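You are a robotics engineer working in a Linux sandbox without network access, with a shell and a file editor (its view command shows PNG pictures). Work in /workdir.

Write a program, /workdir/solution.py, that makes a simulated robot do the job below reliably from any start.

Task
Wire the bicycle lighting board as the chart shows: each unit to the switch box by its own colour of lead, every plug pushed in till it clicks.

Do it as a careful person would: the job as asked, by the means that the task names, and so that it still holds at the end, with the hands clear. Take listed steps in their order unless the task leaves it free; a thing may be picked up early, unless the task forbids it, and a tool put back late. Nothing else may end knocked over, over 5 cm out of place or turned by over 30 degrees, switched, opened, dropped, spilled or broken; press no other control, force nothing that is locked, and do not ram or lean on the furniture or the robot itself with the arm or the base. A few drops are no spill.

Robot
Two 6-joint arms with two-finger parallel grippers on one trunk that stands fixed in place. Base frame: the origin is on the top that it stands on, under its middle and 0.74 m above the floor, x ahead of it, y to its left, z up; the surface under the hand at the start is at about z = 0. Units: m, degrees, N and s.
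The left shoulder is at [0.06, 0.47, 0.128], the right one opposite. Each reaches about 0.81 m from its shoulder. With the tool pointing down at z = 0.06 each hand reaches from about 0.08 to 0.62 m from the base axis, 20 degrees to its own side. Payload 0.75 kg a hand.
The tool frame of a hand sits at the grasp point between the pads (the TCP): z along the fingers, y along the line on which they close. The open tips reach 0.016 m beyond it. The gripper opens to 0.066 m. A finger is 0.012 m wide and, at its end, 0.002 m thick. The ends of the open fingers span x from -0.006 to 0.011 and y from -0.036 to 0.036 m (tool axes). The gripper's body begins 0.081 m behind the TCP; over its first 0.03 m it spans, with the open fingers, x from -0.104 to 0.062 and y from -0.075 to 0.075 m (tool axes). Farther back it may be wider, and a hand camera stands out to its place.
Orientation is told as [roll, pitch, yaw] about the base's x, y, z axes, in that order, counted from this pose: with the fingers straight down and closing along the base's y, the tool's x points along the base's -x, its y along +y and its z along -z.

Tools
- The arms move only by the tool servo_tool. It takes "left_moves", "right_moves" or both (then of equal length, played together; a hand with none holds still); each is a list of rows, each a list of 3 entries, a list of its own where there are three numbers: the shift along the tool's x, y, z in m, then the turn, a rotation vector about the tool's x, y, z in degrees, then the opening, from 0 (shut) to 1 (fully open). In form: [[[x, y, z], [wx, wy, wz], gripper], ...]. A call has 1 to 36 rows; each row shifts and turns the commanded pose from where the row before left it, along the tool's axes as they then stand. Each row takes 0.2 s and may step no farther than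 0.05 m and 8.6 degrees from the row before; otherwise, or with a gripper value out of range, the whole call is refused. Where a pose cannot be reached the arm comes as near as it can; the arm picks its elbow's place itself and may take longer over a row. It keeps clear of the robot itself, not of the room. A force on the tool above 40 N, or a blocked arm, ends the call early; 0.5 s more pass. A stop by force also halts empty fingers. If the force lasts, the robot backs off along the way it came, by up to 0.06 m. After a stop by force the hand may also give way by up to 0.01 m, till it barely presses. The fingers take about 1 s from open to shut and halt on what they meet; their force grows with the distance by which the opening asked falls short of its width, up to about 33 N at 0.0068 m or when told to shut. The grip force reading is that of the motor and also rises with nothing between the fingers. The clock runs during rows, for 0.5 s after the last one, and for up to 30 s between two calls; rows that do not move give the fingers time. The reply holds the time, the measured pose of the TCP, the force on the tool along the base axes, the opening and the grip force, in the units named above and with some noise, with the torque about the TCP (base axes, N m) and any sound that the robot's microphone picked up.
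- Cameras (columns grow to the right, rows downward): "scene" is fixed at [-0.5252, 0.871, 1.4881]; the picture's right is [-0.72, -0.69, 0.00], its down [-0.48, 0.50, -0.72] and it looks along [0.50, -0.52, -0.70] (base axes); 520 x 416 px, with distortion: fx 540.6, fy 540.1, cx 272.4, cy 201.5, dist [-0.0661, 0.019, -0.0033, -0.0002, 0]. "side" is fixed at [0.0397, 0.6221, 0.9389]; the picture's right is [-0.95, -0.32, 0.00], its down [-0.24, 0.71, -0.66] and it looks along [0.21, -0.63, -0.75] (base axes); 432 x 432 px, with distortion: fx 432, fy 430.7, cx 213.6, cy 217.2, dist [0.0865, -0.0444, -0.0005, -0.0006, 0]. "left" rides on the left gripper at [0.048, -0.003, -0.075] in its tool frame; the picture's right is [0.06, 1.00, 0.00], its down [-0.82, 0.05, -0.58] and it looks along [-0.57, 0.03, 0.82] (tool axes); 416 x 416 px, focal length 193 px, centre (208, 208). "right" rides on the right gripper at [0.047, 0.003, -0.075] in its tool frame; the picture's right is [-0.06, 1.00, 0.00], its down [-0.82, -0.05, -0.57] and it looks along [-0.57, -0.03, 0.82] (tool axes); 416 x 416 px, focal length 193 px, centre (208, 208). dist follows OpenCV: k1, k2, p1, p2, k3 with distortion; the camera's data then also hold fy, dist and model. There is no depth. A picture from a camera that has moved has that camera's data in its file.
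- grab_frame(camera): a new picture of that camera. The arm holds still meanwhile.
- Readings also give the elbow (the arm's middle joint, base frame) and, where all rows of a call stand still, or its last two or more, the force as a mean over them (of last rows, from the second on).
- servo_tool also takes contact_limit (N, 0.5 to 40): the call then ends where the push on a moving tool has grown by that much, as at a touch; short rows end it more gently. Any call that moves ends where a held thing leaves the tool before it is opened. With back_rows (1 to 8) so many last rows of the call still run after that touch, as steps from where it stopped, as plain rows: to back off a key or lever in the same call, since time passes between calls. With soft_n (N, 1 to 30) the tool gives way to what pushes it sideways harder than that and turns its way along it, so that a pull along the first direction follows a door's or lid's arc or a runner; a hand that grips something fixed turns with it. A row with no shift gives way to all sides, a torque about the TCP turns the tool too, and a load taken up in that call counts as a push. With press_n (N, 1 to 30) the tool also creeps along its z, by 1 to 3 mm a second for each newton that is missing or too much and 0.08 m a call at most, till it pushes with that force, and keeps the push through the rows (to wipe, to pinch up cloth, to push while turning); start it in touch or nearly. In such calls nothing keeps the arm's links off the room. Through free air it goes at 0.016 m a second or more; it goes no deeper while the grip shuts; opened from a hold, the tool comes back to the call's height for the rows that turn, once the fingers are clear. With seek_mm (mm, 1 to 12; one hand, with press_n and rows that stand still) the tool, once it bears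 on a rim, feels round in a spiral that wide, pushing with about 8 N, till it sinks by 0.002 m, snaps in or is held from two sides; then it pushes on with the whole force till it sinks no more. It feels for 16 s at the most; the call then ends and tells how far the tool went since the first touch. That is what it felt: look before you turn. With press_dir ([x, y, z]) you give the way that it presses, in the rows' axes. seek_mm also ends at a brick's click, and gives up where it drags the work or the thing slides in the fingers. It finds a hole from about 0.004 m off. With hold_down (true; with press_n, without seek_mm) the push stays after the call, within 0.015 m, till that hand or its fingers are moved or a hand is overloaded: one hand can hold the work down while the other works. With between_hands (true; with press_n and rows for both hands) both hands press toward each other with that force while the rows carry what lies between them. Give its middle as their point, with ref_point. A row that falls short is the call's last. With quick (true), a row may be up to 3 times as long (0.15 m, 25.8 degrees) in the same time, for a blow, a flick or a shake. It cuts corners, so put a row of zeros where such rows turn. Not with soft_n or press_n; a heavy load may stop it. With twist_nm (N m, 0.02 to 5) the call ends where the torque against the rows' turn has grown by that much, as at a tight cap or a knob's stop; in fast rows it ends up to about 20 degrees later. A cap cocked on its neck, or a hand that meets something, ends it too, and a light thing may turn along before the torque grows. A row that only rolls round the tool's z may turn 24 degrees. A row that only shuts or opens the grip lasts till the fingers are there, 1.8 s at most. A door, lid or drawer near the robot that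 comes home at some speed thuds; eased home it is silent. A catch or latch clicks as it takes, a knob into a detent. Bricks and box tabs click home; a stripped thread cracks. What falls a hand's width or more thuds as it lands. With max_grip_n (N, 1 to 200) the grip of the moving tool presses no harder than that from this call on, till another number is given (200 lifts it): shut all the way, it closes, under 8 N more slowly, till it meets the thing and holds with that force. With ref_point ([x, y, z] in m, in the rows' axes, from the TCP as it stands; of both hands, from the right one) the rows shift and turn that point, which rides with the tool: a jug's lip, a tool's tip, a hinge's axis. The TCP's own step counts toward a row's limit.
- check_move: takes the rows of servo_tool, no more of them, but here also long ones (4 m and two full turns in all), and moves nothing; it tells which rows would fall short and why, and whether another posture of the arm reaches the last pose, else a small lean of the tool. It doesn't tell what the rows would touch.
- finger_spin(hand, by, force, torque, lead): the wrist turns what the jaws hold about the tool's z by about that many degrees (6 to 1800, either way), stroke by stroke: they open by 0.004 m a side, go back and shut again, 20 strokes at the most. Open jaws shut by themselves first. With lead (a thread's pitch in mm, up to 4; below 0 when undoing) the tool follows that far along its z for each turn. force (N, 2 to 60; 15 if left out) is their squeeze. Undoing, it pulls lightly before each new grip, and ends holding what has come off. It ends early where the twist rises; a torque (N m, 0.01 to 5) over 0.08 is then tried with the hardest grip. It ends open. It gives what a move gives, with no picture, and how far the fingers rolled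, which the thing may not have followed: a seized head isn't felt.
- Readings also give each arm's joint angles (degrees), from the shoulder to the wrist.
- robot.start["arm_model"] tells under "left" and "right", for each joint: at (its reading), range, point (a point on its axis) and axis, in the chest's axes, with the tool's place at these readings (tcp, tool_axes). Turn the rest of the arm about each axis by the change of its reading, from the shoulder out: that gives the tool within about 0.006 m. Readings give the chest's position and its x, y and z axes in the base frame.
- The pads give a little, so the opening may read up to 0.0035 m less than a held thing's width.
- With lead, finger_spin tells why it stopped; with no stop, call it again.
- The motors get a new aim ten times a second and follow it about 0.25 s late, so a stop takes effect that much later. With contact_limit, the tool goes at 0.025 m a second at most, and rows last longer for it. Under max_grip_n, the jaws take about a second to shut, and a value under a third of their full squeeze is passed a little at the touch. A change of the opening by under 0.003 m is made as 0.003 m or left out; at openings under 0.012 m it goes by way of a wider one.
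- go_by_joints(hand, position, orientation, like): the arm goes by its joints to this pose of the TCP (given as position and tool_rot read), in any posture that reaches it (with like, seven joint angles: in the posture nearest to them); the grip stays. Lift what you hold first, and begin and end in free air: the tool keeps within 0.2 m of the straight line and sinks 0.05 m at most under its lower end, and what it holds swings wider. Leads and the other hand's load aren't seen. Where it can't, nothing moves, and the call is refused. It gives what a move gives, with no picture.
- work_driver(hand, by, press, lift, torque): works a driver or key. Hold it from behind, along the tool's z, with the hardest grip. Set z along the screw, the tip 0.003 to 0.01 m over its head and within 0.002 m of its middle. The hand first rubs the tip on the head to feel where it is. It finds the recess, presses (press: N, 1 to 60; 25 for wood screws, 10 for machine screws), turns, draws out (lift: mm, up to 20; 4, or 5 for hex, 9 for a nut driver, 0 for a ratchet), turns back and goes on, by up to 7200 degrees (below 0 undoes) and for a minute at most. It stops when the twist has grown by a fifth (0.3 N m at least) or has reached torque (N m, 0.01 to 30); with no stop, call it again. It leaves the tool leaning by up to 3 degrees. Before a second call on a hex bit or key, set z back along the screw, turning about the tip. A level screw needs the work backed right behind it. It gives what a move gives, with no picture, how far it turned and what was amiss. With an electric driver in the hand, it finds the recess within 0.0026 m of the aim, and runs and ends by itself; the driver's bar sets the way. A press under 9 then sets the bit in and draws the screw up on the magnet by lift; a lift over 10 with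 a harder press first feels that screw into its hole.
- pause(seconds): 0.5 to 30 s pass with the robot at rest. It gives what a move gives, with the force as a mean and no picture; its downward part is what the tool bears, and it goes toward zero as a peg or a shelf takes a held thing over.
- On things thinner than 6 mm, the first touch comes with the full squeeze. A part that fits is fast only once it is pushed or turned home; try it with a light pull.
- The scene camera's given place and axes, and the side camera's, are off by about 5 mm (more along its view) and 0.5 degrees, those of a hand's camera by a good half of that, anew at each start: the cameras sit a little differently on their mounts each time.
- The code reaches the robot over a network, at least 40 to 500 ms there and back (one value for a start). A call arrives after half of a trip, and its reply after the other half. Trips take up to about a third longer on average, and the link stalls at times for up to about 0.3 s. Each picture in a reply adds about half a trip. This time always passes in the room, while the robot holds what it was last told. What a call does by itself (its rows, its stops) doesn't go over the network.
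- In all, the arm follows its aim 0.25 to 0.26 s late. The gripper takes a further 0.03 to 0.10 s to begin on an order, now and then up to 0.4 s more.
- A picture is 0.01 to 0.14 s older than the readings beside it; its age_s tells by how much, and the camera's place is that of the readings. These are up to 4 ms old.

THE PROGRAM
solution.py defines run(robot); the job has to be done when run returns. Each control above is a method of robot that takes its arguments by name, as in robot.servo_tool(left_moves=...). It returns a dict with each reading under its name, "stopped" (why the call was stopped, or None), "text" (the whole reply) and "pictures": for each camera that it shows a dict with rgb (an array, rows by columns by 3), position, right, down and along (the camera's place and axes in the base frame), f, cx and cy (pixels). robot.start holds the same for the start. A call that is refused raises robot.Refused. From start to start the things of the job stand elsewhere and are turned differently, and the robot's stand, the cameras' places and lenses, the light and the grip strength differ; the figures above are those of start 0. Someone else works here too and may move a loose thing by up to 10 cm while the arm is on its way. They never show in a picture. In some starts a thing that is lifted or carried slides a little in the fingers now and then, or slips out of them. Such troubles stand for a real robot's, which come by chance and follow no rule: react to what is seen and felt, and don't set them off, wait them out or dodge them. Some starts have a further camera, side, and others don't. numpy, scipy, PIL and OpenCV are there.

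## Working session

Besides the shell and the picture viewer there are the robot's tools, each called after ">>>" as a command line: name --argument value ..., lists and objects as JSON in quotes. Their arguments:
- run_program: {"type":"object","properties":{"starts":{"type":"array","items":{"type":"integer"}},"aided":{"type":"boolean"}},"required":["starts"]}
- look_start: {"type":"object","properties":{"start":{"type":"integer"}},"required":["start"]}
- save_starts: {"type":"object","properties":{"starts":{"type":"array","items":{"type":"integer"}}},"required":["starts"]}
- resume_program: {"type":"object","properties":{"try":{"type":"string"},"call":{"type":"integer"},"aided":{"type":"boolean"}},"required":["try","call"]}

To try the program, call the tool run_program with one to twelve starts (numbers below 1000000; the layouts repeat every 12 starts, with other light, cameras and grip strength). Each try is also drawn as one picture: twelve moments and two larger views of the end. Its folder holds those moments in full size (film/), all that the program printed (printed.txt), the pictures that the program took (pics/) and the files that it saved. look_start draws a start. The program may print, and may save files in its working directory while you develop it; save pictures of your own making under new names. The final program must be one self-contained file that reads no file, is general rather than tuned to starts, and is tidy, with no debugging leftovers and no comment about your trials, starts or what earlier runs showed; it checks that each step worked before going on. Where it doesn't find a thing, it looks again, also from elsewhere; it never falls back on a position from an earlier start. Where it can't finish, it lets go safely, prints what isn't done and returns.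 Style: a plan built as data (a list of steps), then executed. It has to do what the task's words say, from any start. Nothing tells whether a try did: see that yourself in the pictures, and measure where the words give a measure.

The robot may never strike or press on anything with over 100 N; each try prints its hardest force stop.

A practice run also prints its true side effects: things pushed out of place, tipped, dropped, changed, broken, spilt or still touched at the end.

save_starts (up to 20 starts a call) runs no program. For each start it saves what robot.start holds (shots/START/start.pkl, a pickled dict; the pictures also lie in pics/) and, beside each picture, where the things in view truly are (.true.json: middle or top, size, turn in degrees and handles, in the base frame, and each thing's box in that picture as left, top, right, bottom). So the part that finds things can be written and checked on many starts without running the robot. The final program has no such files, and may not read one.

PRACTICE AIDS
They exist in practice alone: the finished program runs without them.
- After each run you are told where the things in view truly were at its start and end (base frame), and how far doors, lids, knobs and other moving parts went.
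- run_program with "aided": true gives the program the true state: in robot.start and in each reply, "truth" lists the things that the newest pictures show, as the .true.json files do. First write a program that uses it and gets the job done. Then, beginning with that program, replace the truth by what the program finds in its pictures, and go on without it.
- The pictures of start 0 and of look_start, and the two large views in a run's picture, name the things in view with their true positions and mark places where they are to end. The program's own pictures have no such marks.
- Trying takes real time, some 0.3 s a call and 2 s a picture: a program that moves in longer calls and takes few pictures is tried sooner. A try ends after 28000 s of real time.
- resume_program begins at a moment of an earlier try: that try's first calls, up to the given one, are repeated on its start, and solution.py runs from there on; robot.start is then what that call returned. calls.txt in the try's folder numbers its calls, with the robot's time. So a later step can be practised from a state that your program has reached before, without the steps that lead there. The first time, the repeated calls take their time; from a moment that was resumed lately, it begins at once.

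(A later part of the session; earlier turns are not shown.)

```bash
cd /workdir/dev; cat p1_geom.py p2_board.py
```

```text
from collections import Counter
from itertools import combinations, permutations

import cv2
import numpy as np
from scipy.spatial import cKDTree
from scipy.spatial.transform import Rotation

# Board frame: origin on the table under the middle socket, x into the face, y to the left, z up.
SOCKETS = {"DYNAMO": 0.215, "BATTERY": 0.140, "DYN": 0.072, "BATT": 0.036, "HEAD": 0.0, "TAIL": -0.036,
           "HORN": -0.072, "HEADLAMP": -0.145, "TAIL LAMP": -0.220, "HORN UNIT": -0.290}
SOCKET_Z, RING_R, HOLE_R = 0.045, 0.0085, 0.0033
PANEL_Y, PANEL_Z = 0.095, (0.0082, 0.0842)
FACE_Y, FACE_TOP = (-0.329, 0.259), 0.089
# Boxes (low corner, high corner) round the board, its units and the chart behind it.
OBSTACLES = np.array([[[0, -0.329, 0], [0.08, 0.259, 0.089]], [[0, -0.32, 0], [0.06, -0.195, 0.15]],
                      [[0, -0.18, 0], [0.07, -0.11, 0.165]], [[0, -0.09, 0], [0.07, 0.09, 0.11]],
                      [[0, 0.11, 0], [0.07, 0.17, 0.13]], [[0.015, 0.195, 0], [0.05, 0.235, 0.175]],
                      [[0.13, -0.4, 0], [0.3, 0.4, 0.5]]])

DOWN = np.diag([-1.0, 1.0, -1.0])
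JOINTS = [0, 1, 3, 4, 5, 6]
OPEN = 0.066
GAIN = 2
ELBOW = (42, 165)
AHEAD, UP = np.array([1.0, 0, 0]), np.array([0, 0, 1.0])
GRIP = np.array([0, 0, 0.0125])
STIFFNESS = np.array([80, 300, 300, 75, 150, 25.0])


def turn(vector):
    return cv2.Rodrigues(np.asarray(vector, float))[0]


def turn_of(matrix):
    return Rotation.from_matrix(matrix).as_rotvec()


def orthonormal(matrix):
    u, _, v = np.linalg.svd(matrix)
    return u @ v


def heading(yaw):
    return np.array([np.cos(yaw), np.sin(yaw), 0.0])


def wrap(angle):
    return (angle + np.pi) % (2 * np.pi) - np.pi


def attitude(yaw, tilt, roll=0.0):
    """Tool axes that face along yaw, the fingers tilted forward from straight down, rolled about the facing."""
    return turn([0, 0, yaw]) @ turn([roll, 0, 0]) @ turn([0, -tilt, 0]) @ DOWN


def angles_of(rot):
    """The yaw, tilt and roll for which attitude gives these tool axes."""
    return np.array([np.arctan2(-rot[0, 1], rot[1, 1]), np.arctan2(-rot[2, 0], -rot[2, 2]), np.arcsin(rot[2, 1])])


class Chain:
    """Kinematics of one arm in the base frame."""

    def __init__(self, start, hand):
        model, chest = start["arm_model"][hand], np.array(start["chest position"])
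        self.zero = np.radians(model["at"])[JOINTS]
        self.limits = np.radians(model["range"])[JOINTS]
        self.points = np.array(model["point"])[JOINTS] + chest
        self.axes = np.array(model["axis"])[JOINTS]
        self.axes /= np.linalg.norm(self.axes, axis=1, keepdims=True)
        self.tcp = np.array(model["tcp"]) + chest
        self.tool = orthonormal(np.array(model["tool_axes"]).T)

    def links(self, q):
        rot, shift, axes, points = np.eye(3), np.zeros(3), [], []
        for axis, point, angle in zip(self.axes, self.points, q - self.zero):
            axes.append(rot @ axis)
            points.append(rot @ point + shift)
            step = turn(axis * angle)
            shift = shift + rot @ (point - step @ point)
            rot = rot @ step
        return rot @ self.tcp + shift, rot @ self.tool, np.array(axes), np.array(points)

    def forward(self, q):
        return self.links(q)[:2]

    def inverse(self, position, rot, q):
        """Joint angles near q for this pose, or None."""
        for _ in range(40):
            p, r, axes, points = self.links(q)
            error = np.r_[position - p, 0.2 * turn_of(rot @ r.T)]
            if np.abs(error).max() < 1e-6:
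                return q
            jac = np.r_[np.cross(axes, p - points).T, 0.2 * axes.T]
            step = np.linalg.solve(jac.T @ jac + 1e-6 * np.eye(6), jac.T @ error)
            q = q + step * min(1.0, 0.4 / np.abs(step).max())
        return None


class Camera:
    """A pinhole camera with its picture; rot holds its right, down and viewing axes as columns."""

    def __init__(self, rgb, position, rot, focal, centre):
        self.rgb, self.position, self.rot, self.focal, self.centre = rgb, position, rot, focal, centre

    @classmethod
    def of(cls, data):
        axes = orthonormal(np.stack([data["right"], data["down"], data["along"]], 1))
        return cls(data["rgb"], np.array(data["position"]), axes, data["f"], np.array([data["cx"], data["cy"]]) - 0.5)

    def within(self, origin, axes):
        """The same camera told in another frame."""
        return Camera(self.rgb, axes.T @ (self.position - origin), axes.T @ self.rot, self.focal, self.centre)

    def project(self, points):
        local = (points - self.position) @ self.rot
        depth = local[..., 2:]
        return np.where(depth > 0.01, local[..., :2] / np.maximum(depth, 0.01) * self.focal + self.centre, -1e4)

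    def ray(self, pixels):
        flat = (np.asarray(pixels, float) - self.centre) / self.focal
        return np.concatenate([flat, np.ones_like(flat[..., :1])], -1) @ self.rot.T

    def on_plane(self, pixels, axis, level):
        ray = self.ray(pixels)
        return self.position + ray * ((level - self.position[axis]) / ray[..., axis:axis + 1])

    def sees(self, points, margin=2):
        pixels = self.project(points)
        return ((pixels >= margin) & (pixels <= self.rgb.shape[0] - 1 - margin)).all(-1)

    def sample(self, image, points):
        return sample(image, self.project(points))

    def pixel_size(self, point):
        return ((point - self.position) @ self.rot[:, 2]) / self.focal


def sample(image, pixels):
    """Bilinear values of an image at an array of pixels."""
    grid = pixels.reshape(-1, pixels.shape[-2], 2).astype(np.float32)
    values = cv2.remap(image, grid[..., 0], grid[..., 1], cv2.INTER_LINEAR, borderMode=cv2.BORDER_REPLICATE)
    return values.reshape(pixels.shape[:-1] + image.shape[2:])


def peak(scores):
    """Best value of a score map and its place (row, column) to a fraction of a cell."""
    at = np.array(np.unravel_index(scores.argmax(), scores.shape))
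    place = at.astype(float)
    for axis, step in enumerate(np.eye(scores.ndim, dtype=int)):
        if 0 < at[axis] < scores.shape[axis] - 1:
            low, mid, high = (scores[tuple(at + k * step)] for k in (-1, 0, 1))
            place[axis] += 0.5 * (low - high) / min(low - 2 * mid + high, -1e-9)
    return float(scores.max()), place


def face_grid(ys, zs):
    y, z = np.meshgrid(ys, zs)
    return np.stack([np.zeros_like(y), y, z], -1)


def face_shade(points):
    """How bright the board's face is painted at these points."""
    y, z = points[..., 1], points[..., 2]
    shade = np.where((abs(y) < PANEL_Y) & (z > PANEL_Z[0]) & (z < PANEL_Z[1]), 0.28, 1.0)
    off = np.hypot(abs(y[..., None] - np.array(list(SOCKETS.values()))).min(-1), z - SOCKET_Z)
    return np.where(off < HOLE_R, 0.18, np.where(off < RING_R, 0.72, shade)).astype(np.float32)


def grey_of(camera):
    return camera.rgb.astype(np.float32).mean(-1)


def search_face(camera):
    """Looks for the row of sockets in a picture: the match, and the face's origin and yaw in the camera's frame of reference."""
    cell, grey = 0.002, np.log(grey_of(camera) + 10)

    def detail(image):
        return cv2.GaussianBlur(image, (0, 0), 0.8) - cv2.GaussianBlur(image, (0, 0), 4.0)

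    ys, zs = np.arange(-0.17, 0.1701, cell), np.arange(0.030, 0.0561, cell)
    model = detail(np.log(face_shade(face_grid(ys, np.arange(0.0, 0.087, cell)))))[15:15 + len(zs)]
    wide = face_grid(np.arange(-0.42, 0.42, cell), np.arange(-0.02, 0.106, cell))
    best = (-1.0, None, None)
    for yaw in np.radians(np.arange(-20, 21, 2)):
        rot = turn([0, 0, yaw])
        for ahead in np.arange(0.12, 0.42, 0.008):
            origin = np.r_[camera.position[:2], 0.0] + ahead * heading(yaw)
            score, at = peak(cv2.matchTemplate(detail(camera.sample(grey, wide @ rot.T + origin)), model, cv2.TM_CCOEFF_NORMED))
            if score > best[0]:
                shift = wide[0, 0] + [0, at[1] * cell - ys[0], at[0] * cell - zs[0]]
                best = (score, origin + rot @ shift, yaw)
    return best


def find_ring(camera, grey, y, reach, least=0.8):
    """Pixel of the socket near y on the face, or None."""
    cell, half, centre = 0.0005, 24, np.array([0.0, y, SOCKET_Z])
    blur = camera.pixel_size(centre) / cell
    view = centre - camera.position
    slant = view[0] / np.linalg.norm(view)
    if not 0 < blur < 4.5 or slant < 0.4 or not camera.sees(centre, 8):
        return None
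    span = int(reach / cell)
    steps = np.arange(-half - span, half + span + 1) * cell
    grid = face_grid(y + steps, SOCKET_Z + steps)
    model = cv2.GaussianBlur(face_shade(grid), (0, 0), 0.8 * blur, sigmaY=0.8 * blur / slant ** 0.5)
    scores = cv2.matchTemplate(camera.sample(grey, grid), model[span:-span, span:-span], cv2.TM_CCOEFF_NORMED)
    score, at = peak(scores)
    if score < least or min(at) < 1 or max(at) > 2 * span - 1:
        return None
    return camera.project(centre + [0, (at[1] - span) * cell, (at[0] - span) * cell])


def find_panel_edge(camera, grey, point, outward):
    """Pixel where the dark panel's edge crosses the line through point, or None."""
    size = camera.pixel_size(point)
    if not 0 < size < 0.0016 or not camera.sees(point, 8):
        return None
    across = np.arange(-0.0045, 0.00451, 0.00025)
    along = np.cross([1.0, 0, 0], outward)
    grid = point + across[:, None] * outward + np.linspace(-0.003, 0.003, 5)[:, None, None] * along
    strips = camera.sample(grey, grid)
    profile = strips.mean(0)
    dark, light = profile[:5].mean(), profile[-8:].max()
    if not 2.2 * dark < light < 6 * dark or strips.std(0).max() > 0.1 * (light - dark):
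        return None
    rise = np.flatnonzero(profile > (dark + light) / 2)[0]
    if not 6 < rise < len(across) - 6:
        return None
    at = np.interp((dark + light) / 2, profile[rise - 1:rise + 1], across[rise - 1:rise + 1])
    return camera.project(point + at * outward)


def board_marks(camera, reach, edges):
    """Marks of the face in a picture, as rows of: point on the face, pixel, weighted direction in which it counts."""
    grey, marks = grey_of(camera), []
    for y in SOCKETS.values():
        pixel = find_ring(camera, grey, y, reach)
        if pixel is not None:
            marks += [[0, y, SOCKET_Z, *pixel, 1, 0], [0, y, SOCKET_Z, *pixel, 0, 1]]
    spots = [([0, y, z], [0, 0, side]) for z, side in zip(PANEL_Z, (-1, 1)) for y in (-0.08, -0.055, 0.055, 0.08)]
    for point, outward in (np.array(spot, float) for spot in spots if edges):
        pixel = find_panel_edge(camera, grey, point, outward)
        if pixel is not None:
            du, dv = camera.project(point + [0, 0.005, 0]) - camera.project(point)
            marks.append([*point, *pixel, *(0.6 * np.array([-dv, du]) / np.hypot(du, dv))])
    return np.array(marks).reshape(-1, 7)


class Calibration:
    """Joint offsets, camera mount and board pose that best explain all pictures of the board from one hand."""

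    SPREAD = np.r_[np.radians([0.001, 0.7, 0.7, 3, 3, 2]), [0.003, 0.003, 0.004], np.radians([0.3] * 3),
                   0.1, 0.1, 0.004, np.radians([0.4, 0.4, 20])]

    def __init__(self, chain, mounted):
        self.chain, self.mounted, self.shots = chain, mounted, []
        self.values, self.prior = np.zeros(18), np.zeros(18)

    def place_board(self, origin, yaw):
        self.values[12:] = self.prior[12:] = origin[0], origin[1], 0, 0, 0, yaw

    def to_board(self, position, rot, values=None):
        values = self.values if values is None else values
        back = turn(values[15:]).T
        return back @ (position - values[12:15]), back @ rot

    def to_base(self, position, rot):
        forth = turn(self.values[15:])
        return forth @ position + self.values[12:15], forth @ rot

    def tool(self, q):
        return self.to_board(*self.chain.forward(q + self.values[:6]))

    def joints(self, position, rot, near):
        q = self.chain.inverse(*self.to_base(position, rot), near + self.values[:6])
        return None if q is None else q - self.values[:6]

    def camera(self, q, rgb=None, values=None):
        """The true camera in the board frame at these joint readings."""
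        values, mounted = self.values if values is None else values, self.mounted
        position, rot = self.chain.forward(q + values[:6])
        axes = rot @ mounted.rot
        position = position + rot @ mounted.position + axes @ values[6:9]
        return Camera(rgb, *self.to_board(position, axes @ turn(values[9:12]), values), mounted.focal, mounted.centre)

    def misses(self, values):
        return np.concatenate([((self.camera(q, None, values).project(marks[:, :3]) - marks[:, 3:5]) * marks[:, 5:]).sum(1)
                               for q, marks in self.shots])

    def fit(self, tolerances):
        """Robust least squares; returns the median miss in pixels."""
        for tolerance in tolerances:
            miss = self.misses(self.values)
            weight = 1 / (0.3 * np.sqrt(1 + (miss / tolerance) ** 2))
            jac = np.stack([self.misses(self.values + 1e-6 * unit) - miss for unit in np.eye(18)], 1) * 1e6 * weight[:, None]
            self.normal = jac.T @ jac + np.diag(self.SPREAD ** -2)
            self.values -= np.linalg.solve(self.normal, jac.T @ (miss * weight) + (self.values - self.prior) / self.SPREAD ** 2)
        return np.median(abs(self.misses(self.values)))
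```

```bash
cd /workdir/dev; cat p3_plugs.py p4_ground.py
```

```text
# Colours relative to the table top beside them, with the range of shading in which each is met.
TINTS = {"black": ((0.37, 0.33, 0.31), 0.2, 1.25), "red": ((1.42, 0.45, 0.38), 0.55, 1.15),
         "yellow": ((1.84, 1.30, 0.37), 0.55, 1.15), "blue": ((0.39, 0.51, 0.79), 0.55, 1.25),
         "white": ((1.95, 1.60, 1.36), 0.72, 1.25), "table": ((1.0, 1.0, 1.0), 0.66, 1.12)}
BARREL_R, BARREL_HALF, PLUG_HALF, CORD_R = 0.006, 0.013, 0.023, 0.002
TIP_ROW = 155


def table_colour(camera, rgb):
    """The colour that the bare table would have at each pixel."""
    rows, columns = np.mgrid[:rgb.shape[0], :rgb.shape[1]]
    pixels = np.stack([columns, rows], -1)[:TIP_ROW:3, ::3].reshape(-1, 2)
    points = camera.on_plane(pixels, 2, 0.0)
    bare = (camera.ray(pixels)[:, 2] < 0) & (abs(points[:, 0] + 0.185) < 0.175) & (abs(points[:, 1] + 0.03) < 0.33)
    pixels = pixels[bare] if bare.sum() > 200 else pixels

    def terms(u, v):
        u, v = u / 208.0 - 1, v / 208.0 - 0.4
        return np.stack([np.ones_like(u), u, v, u * u, u * v, v * v], -1)

    values, basis = np.log(rgb[pixels[:, 1], pixels[:, 0]] + 1), terms(*pixels.T)
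    fitted = np.median(values, 0)
    for tolerance in (0.2, 0.12, 0.08, 0.06):
        weight = 1 / (1 + (np.linalg.norm(values - fitted, axis=1, keepdims=True) / tolerance) ** 2) ** 2
        factors = np.linalg.solve(basis.T @ (basis * weight) + np.diag([0, 1, 1, 3, 3, 3]), basis.T @ (values * weight))
        fitted = basis @ factors
    return np.exp(np.clip(terms(columns, rows) @ factors, fitted.min(0), fitted.max(0))).astype(np.float32)


def colour_maps(camera):
    """For each lead colour and the table, how surely each pixel shows it (0.5 on its outline)."""
    rgb = cv2.GaussianBlur(camera.rgb.astype(np.float32), (0, 0), 0.6)
    ratio, gaps = rgb / table_colour(camera, rgb), []
    for tint, darkest, brightest in TINTS.values():
        tint = np.array(tint, np.float32)
        shade = np.clip(ratio @ tint / (tint @ tint), darkest, brightest)
        gaps.append(np.linalg.norm(ratio - shade[..., None] * tint, axis=-1) + 0.01)
    rivals = [np.min(gaps[:k] + gaps[k + 1:], 0) for k in range(len(gaps))]
    return {name: rival / (rival + gap) for name, gap, rival in zip(TINTS, gaps, rivals)}


def axis_of(poses):
    """Unit vectors toward the pin; a plug's pose is the barrel's middle (x, y, z), its yaw and its rise."""
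    yaw, rise = poses[..., 3], poses[..., 4]
    return np.stack([np.cos(yaw) * np.cos(rise), np.sin(yaw) * np.cos(rise), np.sin(rise)], -1)


def outline_samples():
    """Rows of: place along the plug, across it and up its rim, the outward way along and across, and weight."""
    rows = []
    for side in (-1, 1):
        rows += [(s, side * BARREL_R, 0, 0, side, 1.0) for s in np.linspace(-0.011, 0.011, 6)]
        rows += [(s, side * r, 0, 0, side, 0.7) for s, r in ((-0.0175, 0.0034), (-0.0205, 0.0029))]
        rows += [(BARREL_HALF, side * w, np.sqrt(BARREL_R ** 2 - w ** 2), 1, 0, 1.6) for w in (0.0012, 0.003, 0.0043)]
        rows.append((-BARREL_HALF, side * 0.005, -0.0033, -1, 0.5 * side, 1.0))
    return np.array(rows)


OUTLINE = outline_samples()
REAR_OUTLINE = OUTLINE[OUTLINE[:, 0] < 0]
REAR_OUTLINE[REAR_OUTLINE[:, 3] < 0, 5] = 2.5


def plug_fit(camera, sure, poses, samples=OUTLINE):
    """How well plugs at these poses fill their outlines in a colour map and stay within them; 1 is perfect."""
    centre, axis = poses[:, None, :3], axis_of(poses)[:, None]
    along, across, up, out_along, out_across, weight = samples.T[:, :, None]
    view = centre + along * axis - camera.position
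    distance = np.linalg.norm(view, axis=-1, keepdims=True)
    side = np.cross(axis, view / distance)
    sine = np.maximum(np.linalg.norm(side, axis=-1, keepdims=True), 0.2)
    side /= sine
    rim = np.cross(axis, side) * np.sign((view * axis).sum(-1, keepdims=True))
    edge = centre + along * axis + across * side + up * rim
    outward = (out_along * axis / sine + out_across * side) * np.clip(distance / camera.focal, 0.0006, 0.0014)
    inside = np.mean([camera.sample(sure, edge - k * outward) for k in (0.5, 1.2, 2.0)], 0)
    outside = np.mean([camera.sample(sure, edge + k * outward) for k in (0.5, 1.2, 2.0)], 0)
    return (inside - outside) @ weight[:, 0] / weight.sum()


def climb(score, start, spread, rounds=7, count=150):
    """Maximises a batched score by sampling ever closer round the best guesses."""
    random, best, spread = np.random.default_rng(0), np.array(start, float), np.array(spread, float)
    for _ in range(rounds):
        tries = best + random.normal(size=(count, len(best))) * spread
        tries[0] = best
        elite = tries[np.argsort(-score(tries))[:count // 10]]
        best, spread = elite.mean(0), 0.25 * spread + 0.9 * elite.std(0)
    return best, float(score(best[None])[0])


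def lying_plugs(camera, sure, least=0.35):
    """Poses and scores of the plugs of one colour that lie on the table in front of the board."""
    cell = 0.002
    x, y = np.meshgrid(np.arange(-0.40, -0.004, cell), np.arange(-0.40, 0.31, cell), indexing="ij")
    points = np.stack([x, y, np.full_like(x, BARREL_R)], -1)
    shown = camera.sees(points, 4) & (camera.project(points)[..., 1] < TIP_ROW)
    coloured = ((camera.sample(sure, points) > 0.5) & shown).astype(np.uint8)
    bulky = cv2.dilate(cv2.erode(coloured, np.ones((13, 13))), np.ones((21, 21)))
    blobs = cv2.GaussianBlur((coloured > bulky).astype(np.float32), (0, 0), 0.004 / cell)
    found = []
    for _ in range(12):
        at = np.unravel_index(blobs.argmax(), blobs.shape)
        if blobs[at] < 0.55:
            break
        blobs[np.hypot(x - x[at], y - y[at]) < 0.018] = 0
        starts = np.array([[*(points[at] + s * heading(yaw)), yaw, 0] for yaw in np.radians(np.arange(0, 360, 10))
                           for s in (-0.006, -0.003, 0, 0.003, 0.006)])
        first = starts[plug_fit(camera, sure, starts).argmax()]
        pose, score = max((climb(lambda p: plug_fit(camera, sure, p), first + [0, 0, 0, flip, 0], [0.002, 0.002, 0, 0.1, 0])
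                           for flip in (0, np.pi)), key=lambda fit: fit[1])
        ends = pose[:3] + np.outer([-PLUG_HALF, PLUG_HALF - 0.005], axis_of(pose))
        if score > least and camera.sees(ends).all() and all(np.linalg.norm(pose[:2] - other[:2]) > 0.009 for other, _ in found):
            pose[3] = wrap(pose[3])
            found.append((pose, score))
    return found


COLOURS = [name for name in TINTS if name != "table"]


def socket_point(name):
    return np.array([0, SOCKETS[name], SOCKET_Z])


def in_plug_frame(plug, along, across):
    """A grid of points on the table round a lying plug."""
    along, across = np.meshgrid(np.arange(*along, 0.001), np.arange(*across, 0.001), indexing="ij")
    return np.r_[plug[:2], CORD_R] + along[..., None] * heading(plug[3]) + across[..., None] * heading(plug[3] + np.pi / 2)


class Ground:
    """What was last seen on the table in front of the board: the colour of each cell and the loose plugs."""

    CELL, CORNER, SHAPE = 0.001, np.array([-0.40, -0.40]), (394, 695)

    def __init__(self):
        x, y = np.indices(self.SHAPE) * self.CELL + self.CORNER[:, None, None]
        self.points = np.stack([x, y, np.full_like(x, CORD_R)], -1)
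        self.shade = np.zeros(self.SHAPE + (len(COLOURS),), np.float32)
        self.plugs = {colour: [] for colour in COLOURS}
        self.usable = np.pad(np.ones(np.subtract(self.SHAPE, 2), bool), 1)

    def leave_out(self, centre, radius):
        self.usable &= np.linalg.norm(self.points[..., :2] - centre[:2], axis=-1) > radius

    def cells(self, points):
        index = np.round((np.asarray(points)[..., :2] - self.CORNER) / self.CELL).astype(int)
        return tuple(np.moveaxis(np.clip(index, 0, np.array(self.SHAPE) - 1), -1, 0))

    def update(self, camera, fixed):
        """Takes in a picture from above; fixed tells the colour of the plug in each filled socket."""
        maps = colour_maps(camera)
        shown = in_view(camera, self.points, 2) & self.usable
        for k, colour in enumerate(COLOURS):
            self.shade[shown, k] = camera.sample(maps[colour], self.points)[shown]
            found = [plug for plug in loose_plugs(camera, maps[colour], colour, fixed)
                     if self.usable[self.cells(plug)] and in_view(camera, plug[:3], 10)]
            kept = [plug for plug in self.plugs[colour] if not in_view(camera, plug[:3], 22)
                    and all(np.linalg.norm(plug[:2] - new[:2]) > 0.012 for new in found)]
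            self.plugs[colour] = found + kept

    def taken(self, but=None):
        return (self.shade[..., [k for k, colour in enumerate(COLOURS) if colour != but]] > 0.5).any(-1)

    def clutter(self, plug, along, across):
        """The area (in square millimetres) that leads cover in a box beside a plug."""
        return int(self.taken()[self.cells(in_plug_frame(plug, along, across))].sum())

    def room(self, but=None):
        """How far each cell is from the nearest lead or from the robot's feet."""
        free = (self.usable & ~self.taken(but)).astype(np.uint8)
        return cv2.distanceTransform(free, cv2.DIST_L2, 5) * self.CELL

    def pieces(self, colour, least):
        """Labels of the connected stretches of one colour that cover at least so many cells."""
        _, labels, stats, _ = cv2.connectedComponentsWithStats((self.shade[..., COLOURS.index(colour)] > 0.49).astype(np.uint8))
        return labels * (stats[labels, cv2.CC_STAT_AREA] >= least)

    def far_end(self, colour, anchors):
        """The point of a lead that lies farthest from these points, or from the board."""
        cord = self.points[self.pieces(colour, 150) > 0]
        if not len(cord):
            raise Trouble(f"the {colour} lead is not in sight")
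        return cord[(np.linalg.norm(cord - anchors[0], axis=1) if anchors else -cord[:, 0]).argmax()]

    def stretches(self, colour, near):
        """Poses of straight stretches of a cord with room beside them, the nearest to a point first."""
        cord = self.points[self.pieces(colour, 150) > 0]
        cost = np.linalg.norm(cord - near, axis=1) + 5 * np.maximum(0.02 - self.room(colour)[self.cells(cord)], 0)
        for point in cord[np.argsort(cost)[::25]]:
            close = cord[np.linalg.norm(cord - point, axis=1) < 0.016, :2]
            _, spread, axes = np.linalg.svd(close - close.mean(0), full_matrices=False)
            if len(close) > 60 and spread[1] < 0.28 * spread[0]:
                yield np.r_[close.mean(0), BARREL_R, np.arctan2(*(axes[0] * np.sign(axes[0, 0]))[::-1]), 0]

    def crossings(self):
        """Where one lead hides a stretch of another, as (upper colour, lower colour, point)."""
        solid, found = {colour: self.pieces(colour, 300) > 0 for colour in COLOURS}, []
        for lower in COLOURS:
            labels = self.pieces(lower, 50)
            for one, other in combinations([np.argwhere(labels == n) for n in np.unique(labels)[1:]], 2):
                gaps, nearest = cKDTree(one).query(other)
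                line = np.linspace(one[nearest[gaps.argmin()]], other[gaps.argmin()], 15).round().astype(int)
                found += [(upper, lower, self.CORNER + line[7] * self.CELL) for upper in COLOURS
                          if upper != lower and gaps.min() < 50 and solid[upper][tuple(line.T)].mean() > 0.35]
        return found


def in_view(camera, points, margin):
    """Whether points show in the part of the picture that the fingers leave free."""
    return camera.sees(points, margin) & (camera.project(points)[..., 1] < TIP_ROW - margin)


def loose_plugs(camera, sure, colour, fixed, least=0.42):
    """The lying plugs of one colour in a picture, without those that sit in sockets."""
    seated = [camera.project(socket_point(name) - [BARREL_HALF, 0, 0]) for name in fixed if fixed[name] == colour]
    return [plug for plug, _ in lying_plugs(camera, sure, least)
            if all(np.linalg.norm(camera.project(plug[:3]) - pixel) > 12 for pixel in seated)]


def seat_gap(camera, sure, name):
    """How far the plug in a socket stands off the face, and how well a plug fits the picture there."""
    gaps, sides = (grid.ravel() for grid in np.meshgrid(np.arange(-0.004, 0.0111, 0.0005), np.arange(-0.003, 0.0031, 0.0005)))
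    poses = np.c_[socket_point(name) + np.outer(-BARREL_HALF - gaps, AHEAD) + np.outer(sides, [0, 1, 0]), np.zeros((len(gaps), 2))]
    scores = plug_fit(camera, sure, poses, REAR_OUTLINE)
    return gaps[scores.argmax()], scores.max()
```

```bash
cd /workdir/dev; cat p5_hand.py
```

```text
TRAVEL_Z, PICK_OPENING = 0.085, 0.021
SLIDE, STALL = np.radians(0.08), np.radians(7)


class Trouble(Exception):
    """A step did not work out."""


def is_clear(position, rot, opening, margin=0.006):
    """Whether the gripper keeps off the board and what stands on and behind it."""
    tips = [(x, side * (opening / 2 + 0.003), 0.016, 0.002) for x in (-0.006, 0.006) for side in (-1, 1)]
    body = [(x, y, z, margin) for x in (-0.035, 0.015, 0.062) for y in np.linspace(-0.075, 0.075, 5) for z in (-0.072, -0.11)]
    block = [(x, y, -0.103, margin) for x in (-0.104, -0.07) for y in np.linspace(-0.06, 0.06, 5)]
    hull = np.array(tips + body + block)
    points = (position + hull[:, :3] @ rot.T)[:, None]
    gaps = np.linalg.norm(np.maximum(np.maximum(OBSTACLES[:, 0] - points, points - OBSTACLES[:, 1]), 0), axis=-1)
    return (gaps > hull[:, 3:]).all()


def spares(position, rot, points):
    """Whether the opened fingers keep off plugs at these points as they come down to this pose."""
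    x, y, z = np.moveaxis((points[:, None] - position - np.outer([0, 0.02, 0.04], UP)) @ rot, -1, 0)
    back = 0.016 - z
    return not ((back > -0.007) & (abs(y) < PICK_OPENING / 2 + 0.009 + 0.4 * back) & (abs(x - 0.1 * back) < 0.015 + 0.2 * back)).any()


class Hand:
    """One arm with its camera, moved in the board frame."""

    def __init__(self, robot, name):
        self.robot, self.name = robot, name
        self.chain = Chain(robot.start, name)
        self.opening, self.lead, self.slack = OPEN, np.zeros(6), np.zeros(6)
        self.heard = set()
        self.take(robot.start)
        self.calibration = Calibration(self.chain, Camera.of(robot.start["pictures"][name]).within(*self.chain.forward(self.q)))

    def take(self, reply):
        self.width, self.force = reply[self.name + "_grip_width"], np.array(reply[self.name + "_wrist_force"])
        sounds = " ".join(line for line in reply["text"].splitlines() if line.startswith("heard"))
        self.heard |= {sound for sound in ("snap", "click", "pop") if sound in sounds}
        rot = Rotation.from_euler("xyz", reply[self.name + "_tool_rot"], degrees=True).as_matrix() @ DOWN
        rough = np.radians(reply[self.name + "_joint angles"])[JOINTS]
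        exact = self.chain.inverse(np.array(reply[self.name + "_position"]), rot, rough)
        self.q = rough if exact is None else exact

    def pose(self):
        return self.calibration.tool(self.q)

    def band(self, q):
        """How far the motors' aim may lead each joint before friction lets it follow."""
        reach = np.linalg.norm((self.chain.forward(q)[0] - self.chain.points[1])[:2])
        return np.radians([0.1, 1.4 * max(reach, 0.28), 0.24, 0.12, 0.2, 0.08])

    def joints_for(self, position, rot, near=None):
        q = self.calibration.joints(position, rot, self.q if near is None else near)
        usable = q is not None and (q > self.chain.limits[:, 0]).all() and (q < self.chain.limits[:, 1]).all()
        return q if usable else None

    def azimuth(self, position):
        ahead = self.calibration.to_base(position, DOWN)[0] - self.chain.points[0]
        return np.arctan2(ahead[1], ahead[0])

    def wrist_yaw(self, position, yaw):
        """The same yaw counted within the half turn that the wrist has to either side."""
        return self.azimuth(position) + wrap(yaw - self.azimuth(position))

    def reaches(self, position, rot):
        """Whether the arm takes this pose with ease."""
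        near = np.radians([0, 15, 90, 0, 60, 0])
        near[0] = self.azimuth(position)
        near[5] = wrap(near[0] - angles_of(rot)[0])
        q = self.joints_for(position, rot, near)
        return q is not None and ELBOW[0] < np.degrees(q[2]) < ELBOW[1] and np.degrees(q[4]) > 8 and abs(np.degrees(q[5])) < 168

    def send(self, rows):
        reply = self.robot.servo_tool(**{self.name + "_moves": rows})
        self.take(reply)
        return reply["stopped"]

    def grip(self, opening):
        self.opening = opening
        self.send([[[0, 0, 0], [0, 0, 0], opening / OPEN]])

    def give(self, q, force):
        """How far the joints bend when the finger tips bear this force."""
        position, rot, axes, points = self.chain.links(q)
        return np.cross(axes, position + rot @ GRIP - points) @ force / STIFFNESS

    def strength(self):
        """The hardest push toward the board that the arm keeps up before it counts as blocked."""
        return STALL / abs(self.give(self.q, AHEAD)).max()

    def rows_through(self, aims):
        poses = [self.chain.forward(aims[0])]
        for start, end in zip(aims, aims[1:]):
            position, rot = self.chain.forward(end)
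            count = 1 + int(max(np.linalg.norm(position - poses[-1][0]) / 0.042,
                                np.linalg.norm(turn_of(poses[-1][1].T @ rot)) / np.radians(7.5)))
            poses += [self.chain.forward(start + (end - start) * (k + 1) / count) for k in range(count)]
        return [[(r0.T @ (p1 - p0)).tolist(), np.degrees(turn_of(r0.T @ r1)).tolist(), self.opening / OPEN]
                for (p0, r0), (p1, r1) in zip(poses, poses[1:])]

    def move(self, *path, opening=None, pace=0.03, push=None, wait=0):
        """Goes straight through the poses of path and there presses with the force push; returns why it stopped, if it did."""
        self.opening = self.opening if opening is None else opening
        (position, rot), q, slack, before = self.pose(), self.q, self.slack, self.q
        aims = [q + self.lead]
        for end, end_rot in path:
            spin = turn_of(rot.T @ end_rot)
            count = int(max(1, np.ceil(np.linalg.norm(end - position) / pace), np.ceil(np.linalg.norm(spin) / np.radians(5.5))))
            for share in np.arange(1, count + 1) / count:
                goal = self.joints_for(position + share * (end - position), rot @ turn(share * spin), q)
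                if goal is None:
                    raise Trouble(f"a pose is beyond the {self.name} arm's reach")
                q, slack = goal, np.clip(slack + GAIN * (goal - q), -self.band(goal), self.band(goal))
                aims.append(q + slack + (0 if push is None else self.give(q, push)))
            position, rot = end, end_rot
        rows = self.rows_through(aims + aims[-1:] * wait)
        for first in range(0, len(rows), 36):
            stopped = self.send(rows[first:first + 36])
            if stopped:
                self.lead = self.slack = np.zeros(6)
                return stopped
        self.lead, self.slack = aims[-1] - self.q, slack
        if push is None:
            band, sliding = self.band(self.q), (self.q - before) * np.sign(slack) > SLIDE
            self.lead = self.slack = np.where(sliding, np.sign(slack) * band, np.clip(self.lead, -band, band))
        return None

    def go(self, *path, **options):
        """A move through free air, which has to arrive."""
        stopped = self.move(*path, **options)
        if stopped or np.linalg.norm(self.pose()[0] - path[-1][0]) > 0.025:
            raise Trouble(stopped or "the hand fell short of its goal")

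    def travel(self, position, rot, height=TRAVEL_Z, via=(), **options):
        """Goes up to height, across by the points of via, and down to the given pose, swinging wide of the board if need be."""
        here, now = self.pose()
        start, end = np.r_[here, angles_of(now)], np.r_[position, angles_of(rot)]
        start[3] = self.q[0] - self.q[5] + wrap(start[3] - self.q[0] + self.q[5])
        end[3] = self.wrist_yaw(position, end[3])
        for back in (0, -0.12, -0.16):
            above = [np.r_[min(pose[0], back), pose[1], max(pose[2], height), pose[3:]] for pose in (start, end)]
            between = [np.r_[point, angles] for point, angles in zip(via, np.linspace(start[3:], end[3:], len(via)))]
            stops, path = [start, above[0], *between, above[1], end], []
            for one, other in zip(stops, stops[1:]):
                count = int(np.ceil(max(np.linalg.norm(other[:3] - one[:3]) / 0.028, abs(other[3:] - one[3:]).max() / 0.085)))
                path += [(pose[:3], attitude(*pose[3:])) for pose in np.linspace(one, other, count + 1)[1:]]
            if all(is_clear(*pose, PICK_OPENING, 0.002) for pose in path):
                break
        self.go(*path, wait=2, **options)

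    def lower(self, position, rot):
        """Sinks to the given pose in ever smaller steps, stopping where the fingers meet the table."""
        self.go((position + 0.008 * UP, rot), pace=0.012, wait=1)
        resting = self.force[2]
        for height in (0.005, 0.003, 0.0015, 0.0):
            if self.move((position + height * UP, rot), wait=1) or self.force[2] > resting + 6:
                break

    def picture(self):
        """A new picture with its camera in the board frame; the camera's place is also the freshest reading of the arm."""
        camera, mounted = Camera.of(self.robot.grab_frame(camera=self.name)["pictures"][self.name]), self.calibration.mounted
        rot = camera.rot @ mounted.rot.T
        q = self.chain.inverse(camera.position - rot @ mounted.position, rot, self.q)
        if q is not None:
            self.q, self.lead = q, self.lead + self.q - q
        return self.calibration.camera(self.q, camera.rgb)

    def learn(self, camera):
        """Refines the calibration by what a picture shows of the board; returns the picture with its camera refined."""
        calibration = self.calibration
        rough = len(calibration.shots) < 4
        marks = board_marks(camera, 0.014 if rough else 0.005, not rough)
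        if len(marks) >= 4:
            calibration.shots.append((self.q, marks))
            miss = calibration.fit([8, 3, 1, 0.5] if len(calibration.shots) < 8 else [0.5])
            log('look', len(marks), round(miss, 2), np.degrees(calibration.values[1:6]).round(2), (calibration.values[6:9] * 1e3).round(1), calibration.values[12:15].round(4), np.degrees(calibration.values[15:]).round(2))
        return calibration.camera(self.q, camera.rgb)

    def look(self):
        return self.learn(self.picture())
```

```bash
cd /workdir/dev; sed -n 1,270p p6_job.py
```

```text
TILTS, ROLLS = np.radians([20, 27, 35, 42]), np.radians([0, 10, -10, 20, -20, 30, -30])
PIN_LENGTH, CORD_LENGTH, SPAN = 0.010, 0.37, 0.285
SEATED_GAP, CLICKS = 0.0022, {"snap", "click"}
PARK_X, VIEW_HEIGHT = -0.24, 0.27
VIEWS = [(-0.095, -0.2), (-0.095, 0.1), (-0.2, 0.1), (-0.305, 0.12), (-0.305, -0.07), (-0.2, -0.18)]
# A push as (force, height of the hand): it grows, then rocks the plug down and up, and ends with the hardest.
PUSHES = ([(force, 0) for force in range(1, 20, 2)] + [(19, 0.001 * mm) for mm in (-1, -2, -3, -4, -2, 0, 1, 2, 3, 4, 2, 0)]
          + [(22, -0.001), (25, -0.001)])
AIM_HEIGHTS = (-0.0008, -0.0033, 0.0017)
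WIRING = {"black": ("DYNAMO", "DYN"), "red": ("BATTERY", "BATT"), "yellow": ("HEADLAMP", "HEAD"),
          "blue": ("TAIL LAMP", "TAIL"), "white": ("HORN UNIT", "HORN")}


def pose_of(x, y, z, yaw=0, tilt=0, roll=0):
    return np.array([x, y, z], float), attitude(*np.radians([yaw, tilt, roll]))


def grip_pose(plug, tilt, roll, behind=0.004):
    """The tool's pose with the finger tips round a level plug, so far behind its barrel's middle."""
    rot = attitude(plug[3], tilt, roll)
    below = BARREL_R - 0.0008 - 0.006 * (np.sin(tilt) + abs(np.sin(roll)))
    return plug[:3] - behind * heading(plug[3]) - (0.016 - below / np.cos(tilt) / np.cos(roll)) * rot[:, 2], rot


def hover_pose(position, rot):
    return position - 0.05 * rot[:, 2] + 0.022 * heading(angles_of(rot)[0]), rot


def loop_covers(sockets, plug):
    """Whether a lead between two sockets would come to lie on or round this plug."""
    low, high = sorted(SOCKETS[name] for name in sockets)
    radius = (high - low) / 2
    straight = 2 * PLUG_HALF - PIN_LENGTH + (CORD_LENGTH - np.pi * radius) / 2
    return any(np.hypot(min(x + straight - 0.015, 0), y - low - radius) < radius + margin
               for (x, y, _), margin in ((plug[:3], 0.045), (plug[:3] + PLUG_HALF * axis_of(plug), 0.03)))


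def in_the_way(colour, sockets, plugs, pins):
    """The loose plugs, as (colour, plug) and uppermost first, that must go before this lead can be wired."""
    movers, visited = [], {colour}

    def uncover(lower):
        for upper in [upper for upper, under in pins if under == lower and upper not in visited]:
            visited.add(upper)
            uncover(upper)
            movers.extend((upper, plug) for plug in plugs[upper] if plug[0] > PARK_X + 0.025)

    uncover(colour)
    for other in plugs:
        covered = [(other, plug) for plug in plugs[other] if loop_covers(sockets, plug)]
        if covered and other not in visited:
            visited.add(other)
            uncover(other)
            movers += covered
    return movers


def anchor_of(name):
    """Where the cord leaves a plug that sits in this socket."""
    return socket_point(name) - (2 * PLUG_HALF - PIN_LENGTH) * AHEAD


def dragged(plug, name):
    """Where a lying plug ends when the other end of its lead goes into this socket, and how far it is dragged."""
    pull = np.r_[anchor_of(name)[:2] - plug[:2], 0, 0, 0]
    way = max(np.linalg.norm(pull) - SPAN, 0)
    return plug + way * pull / np.linalg.norm(pull), way


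def first_pair(plugs, sockets):
    """The plug to take first, its socket, and the plug left lying: the cord is drawn away from that one without dragging it far."""
    plugs, sockets = sorted(plugs, key=lambda plug: plug[1]), sorted(sockets, key=SOCKETS.get)
    ahead, behind = (-1, 0) if SOCKETS[sockets[-1]] - plugs[0][1] > plugs[-1][1] - SOCKETS[sockets[0]] else (0, -1)
    return plugs[ahead], sockets[ahead if dragged(plugs[behind], sockets[ahead])[1] < 0.02 else behind], plugs[behind]


def arch(start, end, anchor):
    """Points on a way that leads round behind a seated plug, so high that the cord between the two hangs free."""
    polar = [(np.linalg.norm((point - anchor)[:2]), np.arctan2(point[1] - anchor[1], anchor[0] - point[0])) for point in (start, end)]
    return [anchor + [-radius * np.cos(angle), radius * np.sin(angle), np.sqrt(np.clip(0.265 ** 2 - radius ** 2, 0.04 ** 2, 0.17 ** 2))]
            for radius, angle in np.linspace(*polar, 12)[1:]]


def effort(order, wiring, plugs, pins):
    """How much setting aside and dragging it takes to wire the leads in this order."""
    plugs, total = dict(plugs), 0.0
    for done, colour in enumerate(order):
        if len(plugs[colour]) == 2:
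            _, name, twin = first_pair(plugs[colour], wiring[colour])
            twin, way = dragged(twin, name)
            total += 20 * way * sum(loop_covers(wiring[other], twin) for other in order[:done])
        for other, plug in in_the_way(colour, wiring[colour], plugs, pins):
            parked = np.array([PARK_X, max(plug[1], -0.15), BARREL_R, 0, 0])
            total += 0.15 + abs(plug[0] - parked[0]) + 4 * abs(plug[1] - parked[1])
            plugs[other] = [parked if each is plug else each for each in plugs[other]]
            pins = [pin for pin in pins if pin[0] != other]
        plugs[colour], pins = [], [pin for pin in pins if colour not in pin]
    return total


class Hold:
    """How a plug sits in the fingers: its barrel's middle and its pin's tip in the tool frame, and the tilt at which it is level."""

    def __init__(self, colour, plug, position, rot):
        axis = rot.T @ heading(plug[3])
        self.colour, self.tilt = colour, np.arctan2(axis[2], -axis[0])
        self.centre = rot.T @ (plug[:3] - position) * [1, 0, 1]
        self.level = attitude(0, self.tilt)
        self.tip = self.centre + PLUG_HALF * self.level[0]


class Job:
    def __init__(self, robot):
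        self.hand, self.ground = Hand(robot, "right"), Ground()
        self.wiring, self.filled, self.home, self.tried = WIRING, {}, set(), {}
        self.hold, self.count, self.finger_y = None, Counter(), []

    def find_board(self):
        hand = self.hand
        hand.move(pose_of(0.30, -0.18, 0.2, 0, 25), wait=2)
        score, origin, yaw = search_face(hand.picture())
        log('face', score, origin, yaw)
        hand.calibration.place_board(origin, yaw)
        hand.look()
        for view in [(-0.12, -0.03, 0.13, 0, 25), (-0.12, -0.2, 0.11, 20, 20, 10), (-0.12, -0.06, 0.06, 0, 35), (-0.12, 0.09, 0.09, -15, 15, 12),
                     (-0.10, 0.02, 0.06, 20, 15, -10), (-0.07, -0.02, 0.045, 0, 15), (-0.11, -0.24, 0.06, -20, 12, -10)]:
            hand.move(pose_of(*view), wait=2)
            hand.look()
        for foot, radius in ((hand.chain.points[0], 0.125), (np.zeros(3), 0.055)):
            self.ground.leave_out(hand.calibration.to_board(foot, DOWN)[0], radius)

    def easy_roll(self, place, rolls=ROLLS):
        """The first roll at which the pose that place gives for it is within reach and clear of the board."""
        return next((roll for roll in rolls if is_clear(*place(roll), PICK_OPENING) and self.hand.reaches(*place(roll))), None)

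    def look_down(self, x, y):
        """Looks at the table from above x, y, or from as near there as the arm gets, and notes what lies on it."""
        for share in np.linspace(0, 1, 11):
            eye = (1 - share) * np.array([x, y, VIEW_HEIGHT]) + share * np.array([-0.18, -0.03, VIEW_HEIGHT])

            def place(roll):
                rot = attitude(0, np.radians(5), roll)
                return eye - rot @ self.hand.calibration.mounted.position, rot

            roll = self.easy_roll(place, ROLLS[:5])
            if roll is not None:
                self.hand.travel(*place(roll), opening=OPEN)
                break
        camera = self.hand.look()
        self.ground.update(camera, self.filled)
        note('down', cam=camera.__dict__, filled=dict(self.filled))
        return camera

    def survey(self):
        for view in VIEWS:
            self.look_down(*view)
        log('SURVEY', {c: [(*(p[:2] * 1e3).round().astype(int).tolist(), round(np.degrees(p[3]))) for p in v] for c, v in self.ground.plugs.items() if v}, self.pins())
        note('survey')

    def free_sockets(self, colour):
        return [name for name in self.wiring[colour] if name not in self.filled]

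    def loose(self):
        return {colour: plugs if self.free_sockets(colour) else [] for colour, plugs in self.ground.plugs.items()}

    def pins(self):
        """Pairs of leads (upper, lower) where the upper lies across the lower near one of its plugs."""
        plugs = self.loose()
        return sorted({(upper, lower) for upper, lower, point in self.ground.crossings()
                       if any(np.linalg.norm(plug[:2] - point) < 0.11 for plug in plugs[lower])})

    def sight(self, colour, plug):
        """Looks down on a plug and returns where it lies now."""
        self.look_down(plug[0] - 0.03, plug[1])
        near = [each for each in self.ground.plugs[colour] if np.linalg.norm(each[:2] - plug[:2]) < 0.05]
        if not near:
            raise Trouble(f"a {colour} plug is no longer where it was")
        return min(near, key=lambda each: np.linalg.norm(each[:2] - plug[:2]))

    def is_crowded(self, plug):
        """Whether a cord passes where the fingers have to go."""
        sides = [self.ground.clutter(plug, (-0.016, 0.014), across) for across in ((0.009, 0.015), (-0.014, -0.008))]
        log('crowd', sides)
        return max(sides) > 18

    def is_backward(self, plug):
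        """Whether the wrist could not turn this plug to the board by the short way."""
        return wrap(plug[3]) < self.hand.azimuth(plug[:3]) - np.radians(150)

    def can_grip(self, position, rot):
        seated = np.array([socket_point(name) - back * AHEAD for name in self.filled for back in (0.006, 0.02, 0.034)]).reshape(-1, 3)
        return is_clear(position, rot, PICK_OPENING) and spares(position, rot, seated) and self.hand.reaches(position, rot)

    def grasp_for(self, plug):
        """The most upright pose from which the fingers get at a lying plug, or None."""
        poses = (grip_pose(plug, tilt, roll) for tilt in TILTS for roll in ROLLS[:5])
        return next((pose for pose in poses if self.can_grip(*pose) and self.can_grip(*hover_pose(*pose))), None)

    def way_in(self, plug, position, rot):
        """Where beside a crowded plug the fingers come down, so as to push cords off rather than straddle them."""
        side = heading(plug[3] + np.pi / 2)
        offsets = [offset for offset in (0.025, -0.025, 0.035, -0.035) if self.can_grip(position + offset * side, rot)]
        return side * min(offsets, default=0, key=lambda offset: self.ground.clutter(plug, (-0.03, 0.008), (offset - 0.014, offset + 0.014)))

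    def hover(self, target):
        """Brings the hand over something that it is to grip, and looks."""
        pose = self.grasp_for(target)
        if pose is None:
            raise Trouble("a plug lies where the fingers cannot get at it")
        self.hand.travel(*hover_pose(*pose), opening=0.04)
        return self.hand.look()

    def take(self, colour, target, crowded=False):
        """Goes down from above, grips a plug or cord and lifts it a little."""
        hand, pose = self.hand, self.grasp_for(target)
        if pose is None:
            raise Trouble("a plug lies where the fingers cannot get at it")
        position, rot = pose[0] - pose[1][:, 1] * np.median(self.finger_y or [0]), pose[1]
        aside = self.way_in(target, position, rot) if crowded else np.zeros(3)
        hand.go((position + aside + 0.045 * UP, rot), (position + aside + 0.02 * UP, rot), opening=PICK_OPENING, pace=0.015, wait=1)
        hand.go((position + 0.02 * UP, rot), (position + 0.014 * UP, rot), pace=0.008, wait=1)
        hand.lower(position, rot)
        log('down', ((hand.pose()[0] - position) * 1e3).round(1), hand.force, 'aside', (aside * 1e3).round(), np.degrees(angles_of(rot)).round())
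        hand.grip(0.0)
        position, rot = hand.pose()
        self.hold = Hold(colour, target, position, rot)
        log('grip', hand.width, (self.hold.centre * 1e3).round(1), np.degrees(self.hold.tilt).round(1))
        hand.go((position + 0.02 * UP, rot), pace=0.01, wait=1)

    def pick(self, colour, plug, reverse=False):
        """Grips a lying plug, if need be from its pin's side."""
        flip, crowded = np.array([0, 0, 0, np.pi * reverse, 0]), self.is_crowded(plug)
        camera = self.hover(plug + flip)
        sure = colour_maps(camera)[colour]
        seen, score = climb(lambda poses: plug_fit(camera, sure, poses), plug, [0.003, 0.003, 0, 0.08, 0])
        log('hover', colour, (plug[:2] * 1e3).round(), round(np.degrees(plug[3])), ((seen - plug)[:2] * 1e3).round(1), round(np.degrees(seen[3] - plug[3])), round(score, 2))
        note('hover', cam=camera.__dict__, plug=plug, seen=seen, colour=colour)
        if score < 0.25:
            raise Trouble(f"a {colour} plug is no longer where it was")
        self.ground.plugs[colour] = [each for each in self.ground.plugs[colour] if np.linalg.norm(each[:2] - plug[:2]) > 0.012]
        self.take(colour, seen + flip, crowded)
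        if self.hand.width < 0.006:
            raise Trouble(f"the fingers missed a {colour} plug")

    def tug(self, colour, near):
        """Draws a lead back by its cord, taken close to a point, so that a plug that is hidden or hemmed in comes free."""
        self.look_down(near[0] - 0.03, near[1])
        for stretch in self.ground.stretches(colour, near):
            for target in (stretch, stretch + [0, 0, 0, np.pi, 0]):
                if target[0] < -0.06 and not self.is_backward(target) and self.grasp_for(target):
                    log('TUG', colour, (target[:2] * 1e3).round(), round(np.degrees(target[3])))
                    self.hover(target)
                    self.take(colour, target)
                    self.put_down(target, wrap(target[3]), max(target[0] - 0.09, -0.27), colour)
                    self.ground.plugs[colour] = []
                    return
        raise Trouble(f"the {colour} lead lies where the fingers cannot get at it")

    def free_spot(self, colour, near, yaw, nearest_x, but=None):
        """A place close to near, behind nearest_x, with room for a plug and the fingers."""
        points, room = self.ground.points[5::10, 5::10], self.ground.room(but)[5::10, 5::10]
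        for twin in self.ground.plugs[colour]:
            room = np.minimum(room, np.linalg.norm(points - twin[:3], axis=-1) - 0.02)
        cost = np.linalg.norm(points[..., :2] - near[:2], axis=-1) + 6 * np.maximum(0.028 - room, 0)
        for name in set(self.wiring[colour]) & set(self.filled):
            cost += 6 * np.maximum(np.linalg.norm(points - socket_point(name), axis=-1) - 0.3, 0)
        allowed = (points[..., 0] < nearest_x + 0.005) & (points[..., 0] > -0.29) & (points[..., 1] < 0.25) & (points[..., 1] > -0.33)
        for point in points[allowed][np.argsort(cost[allowed])[:300]]:
```

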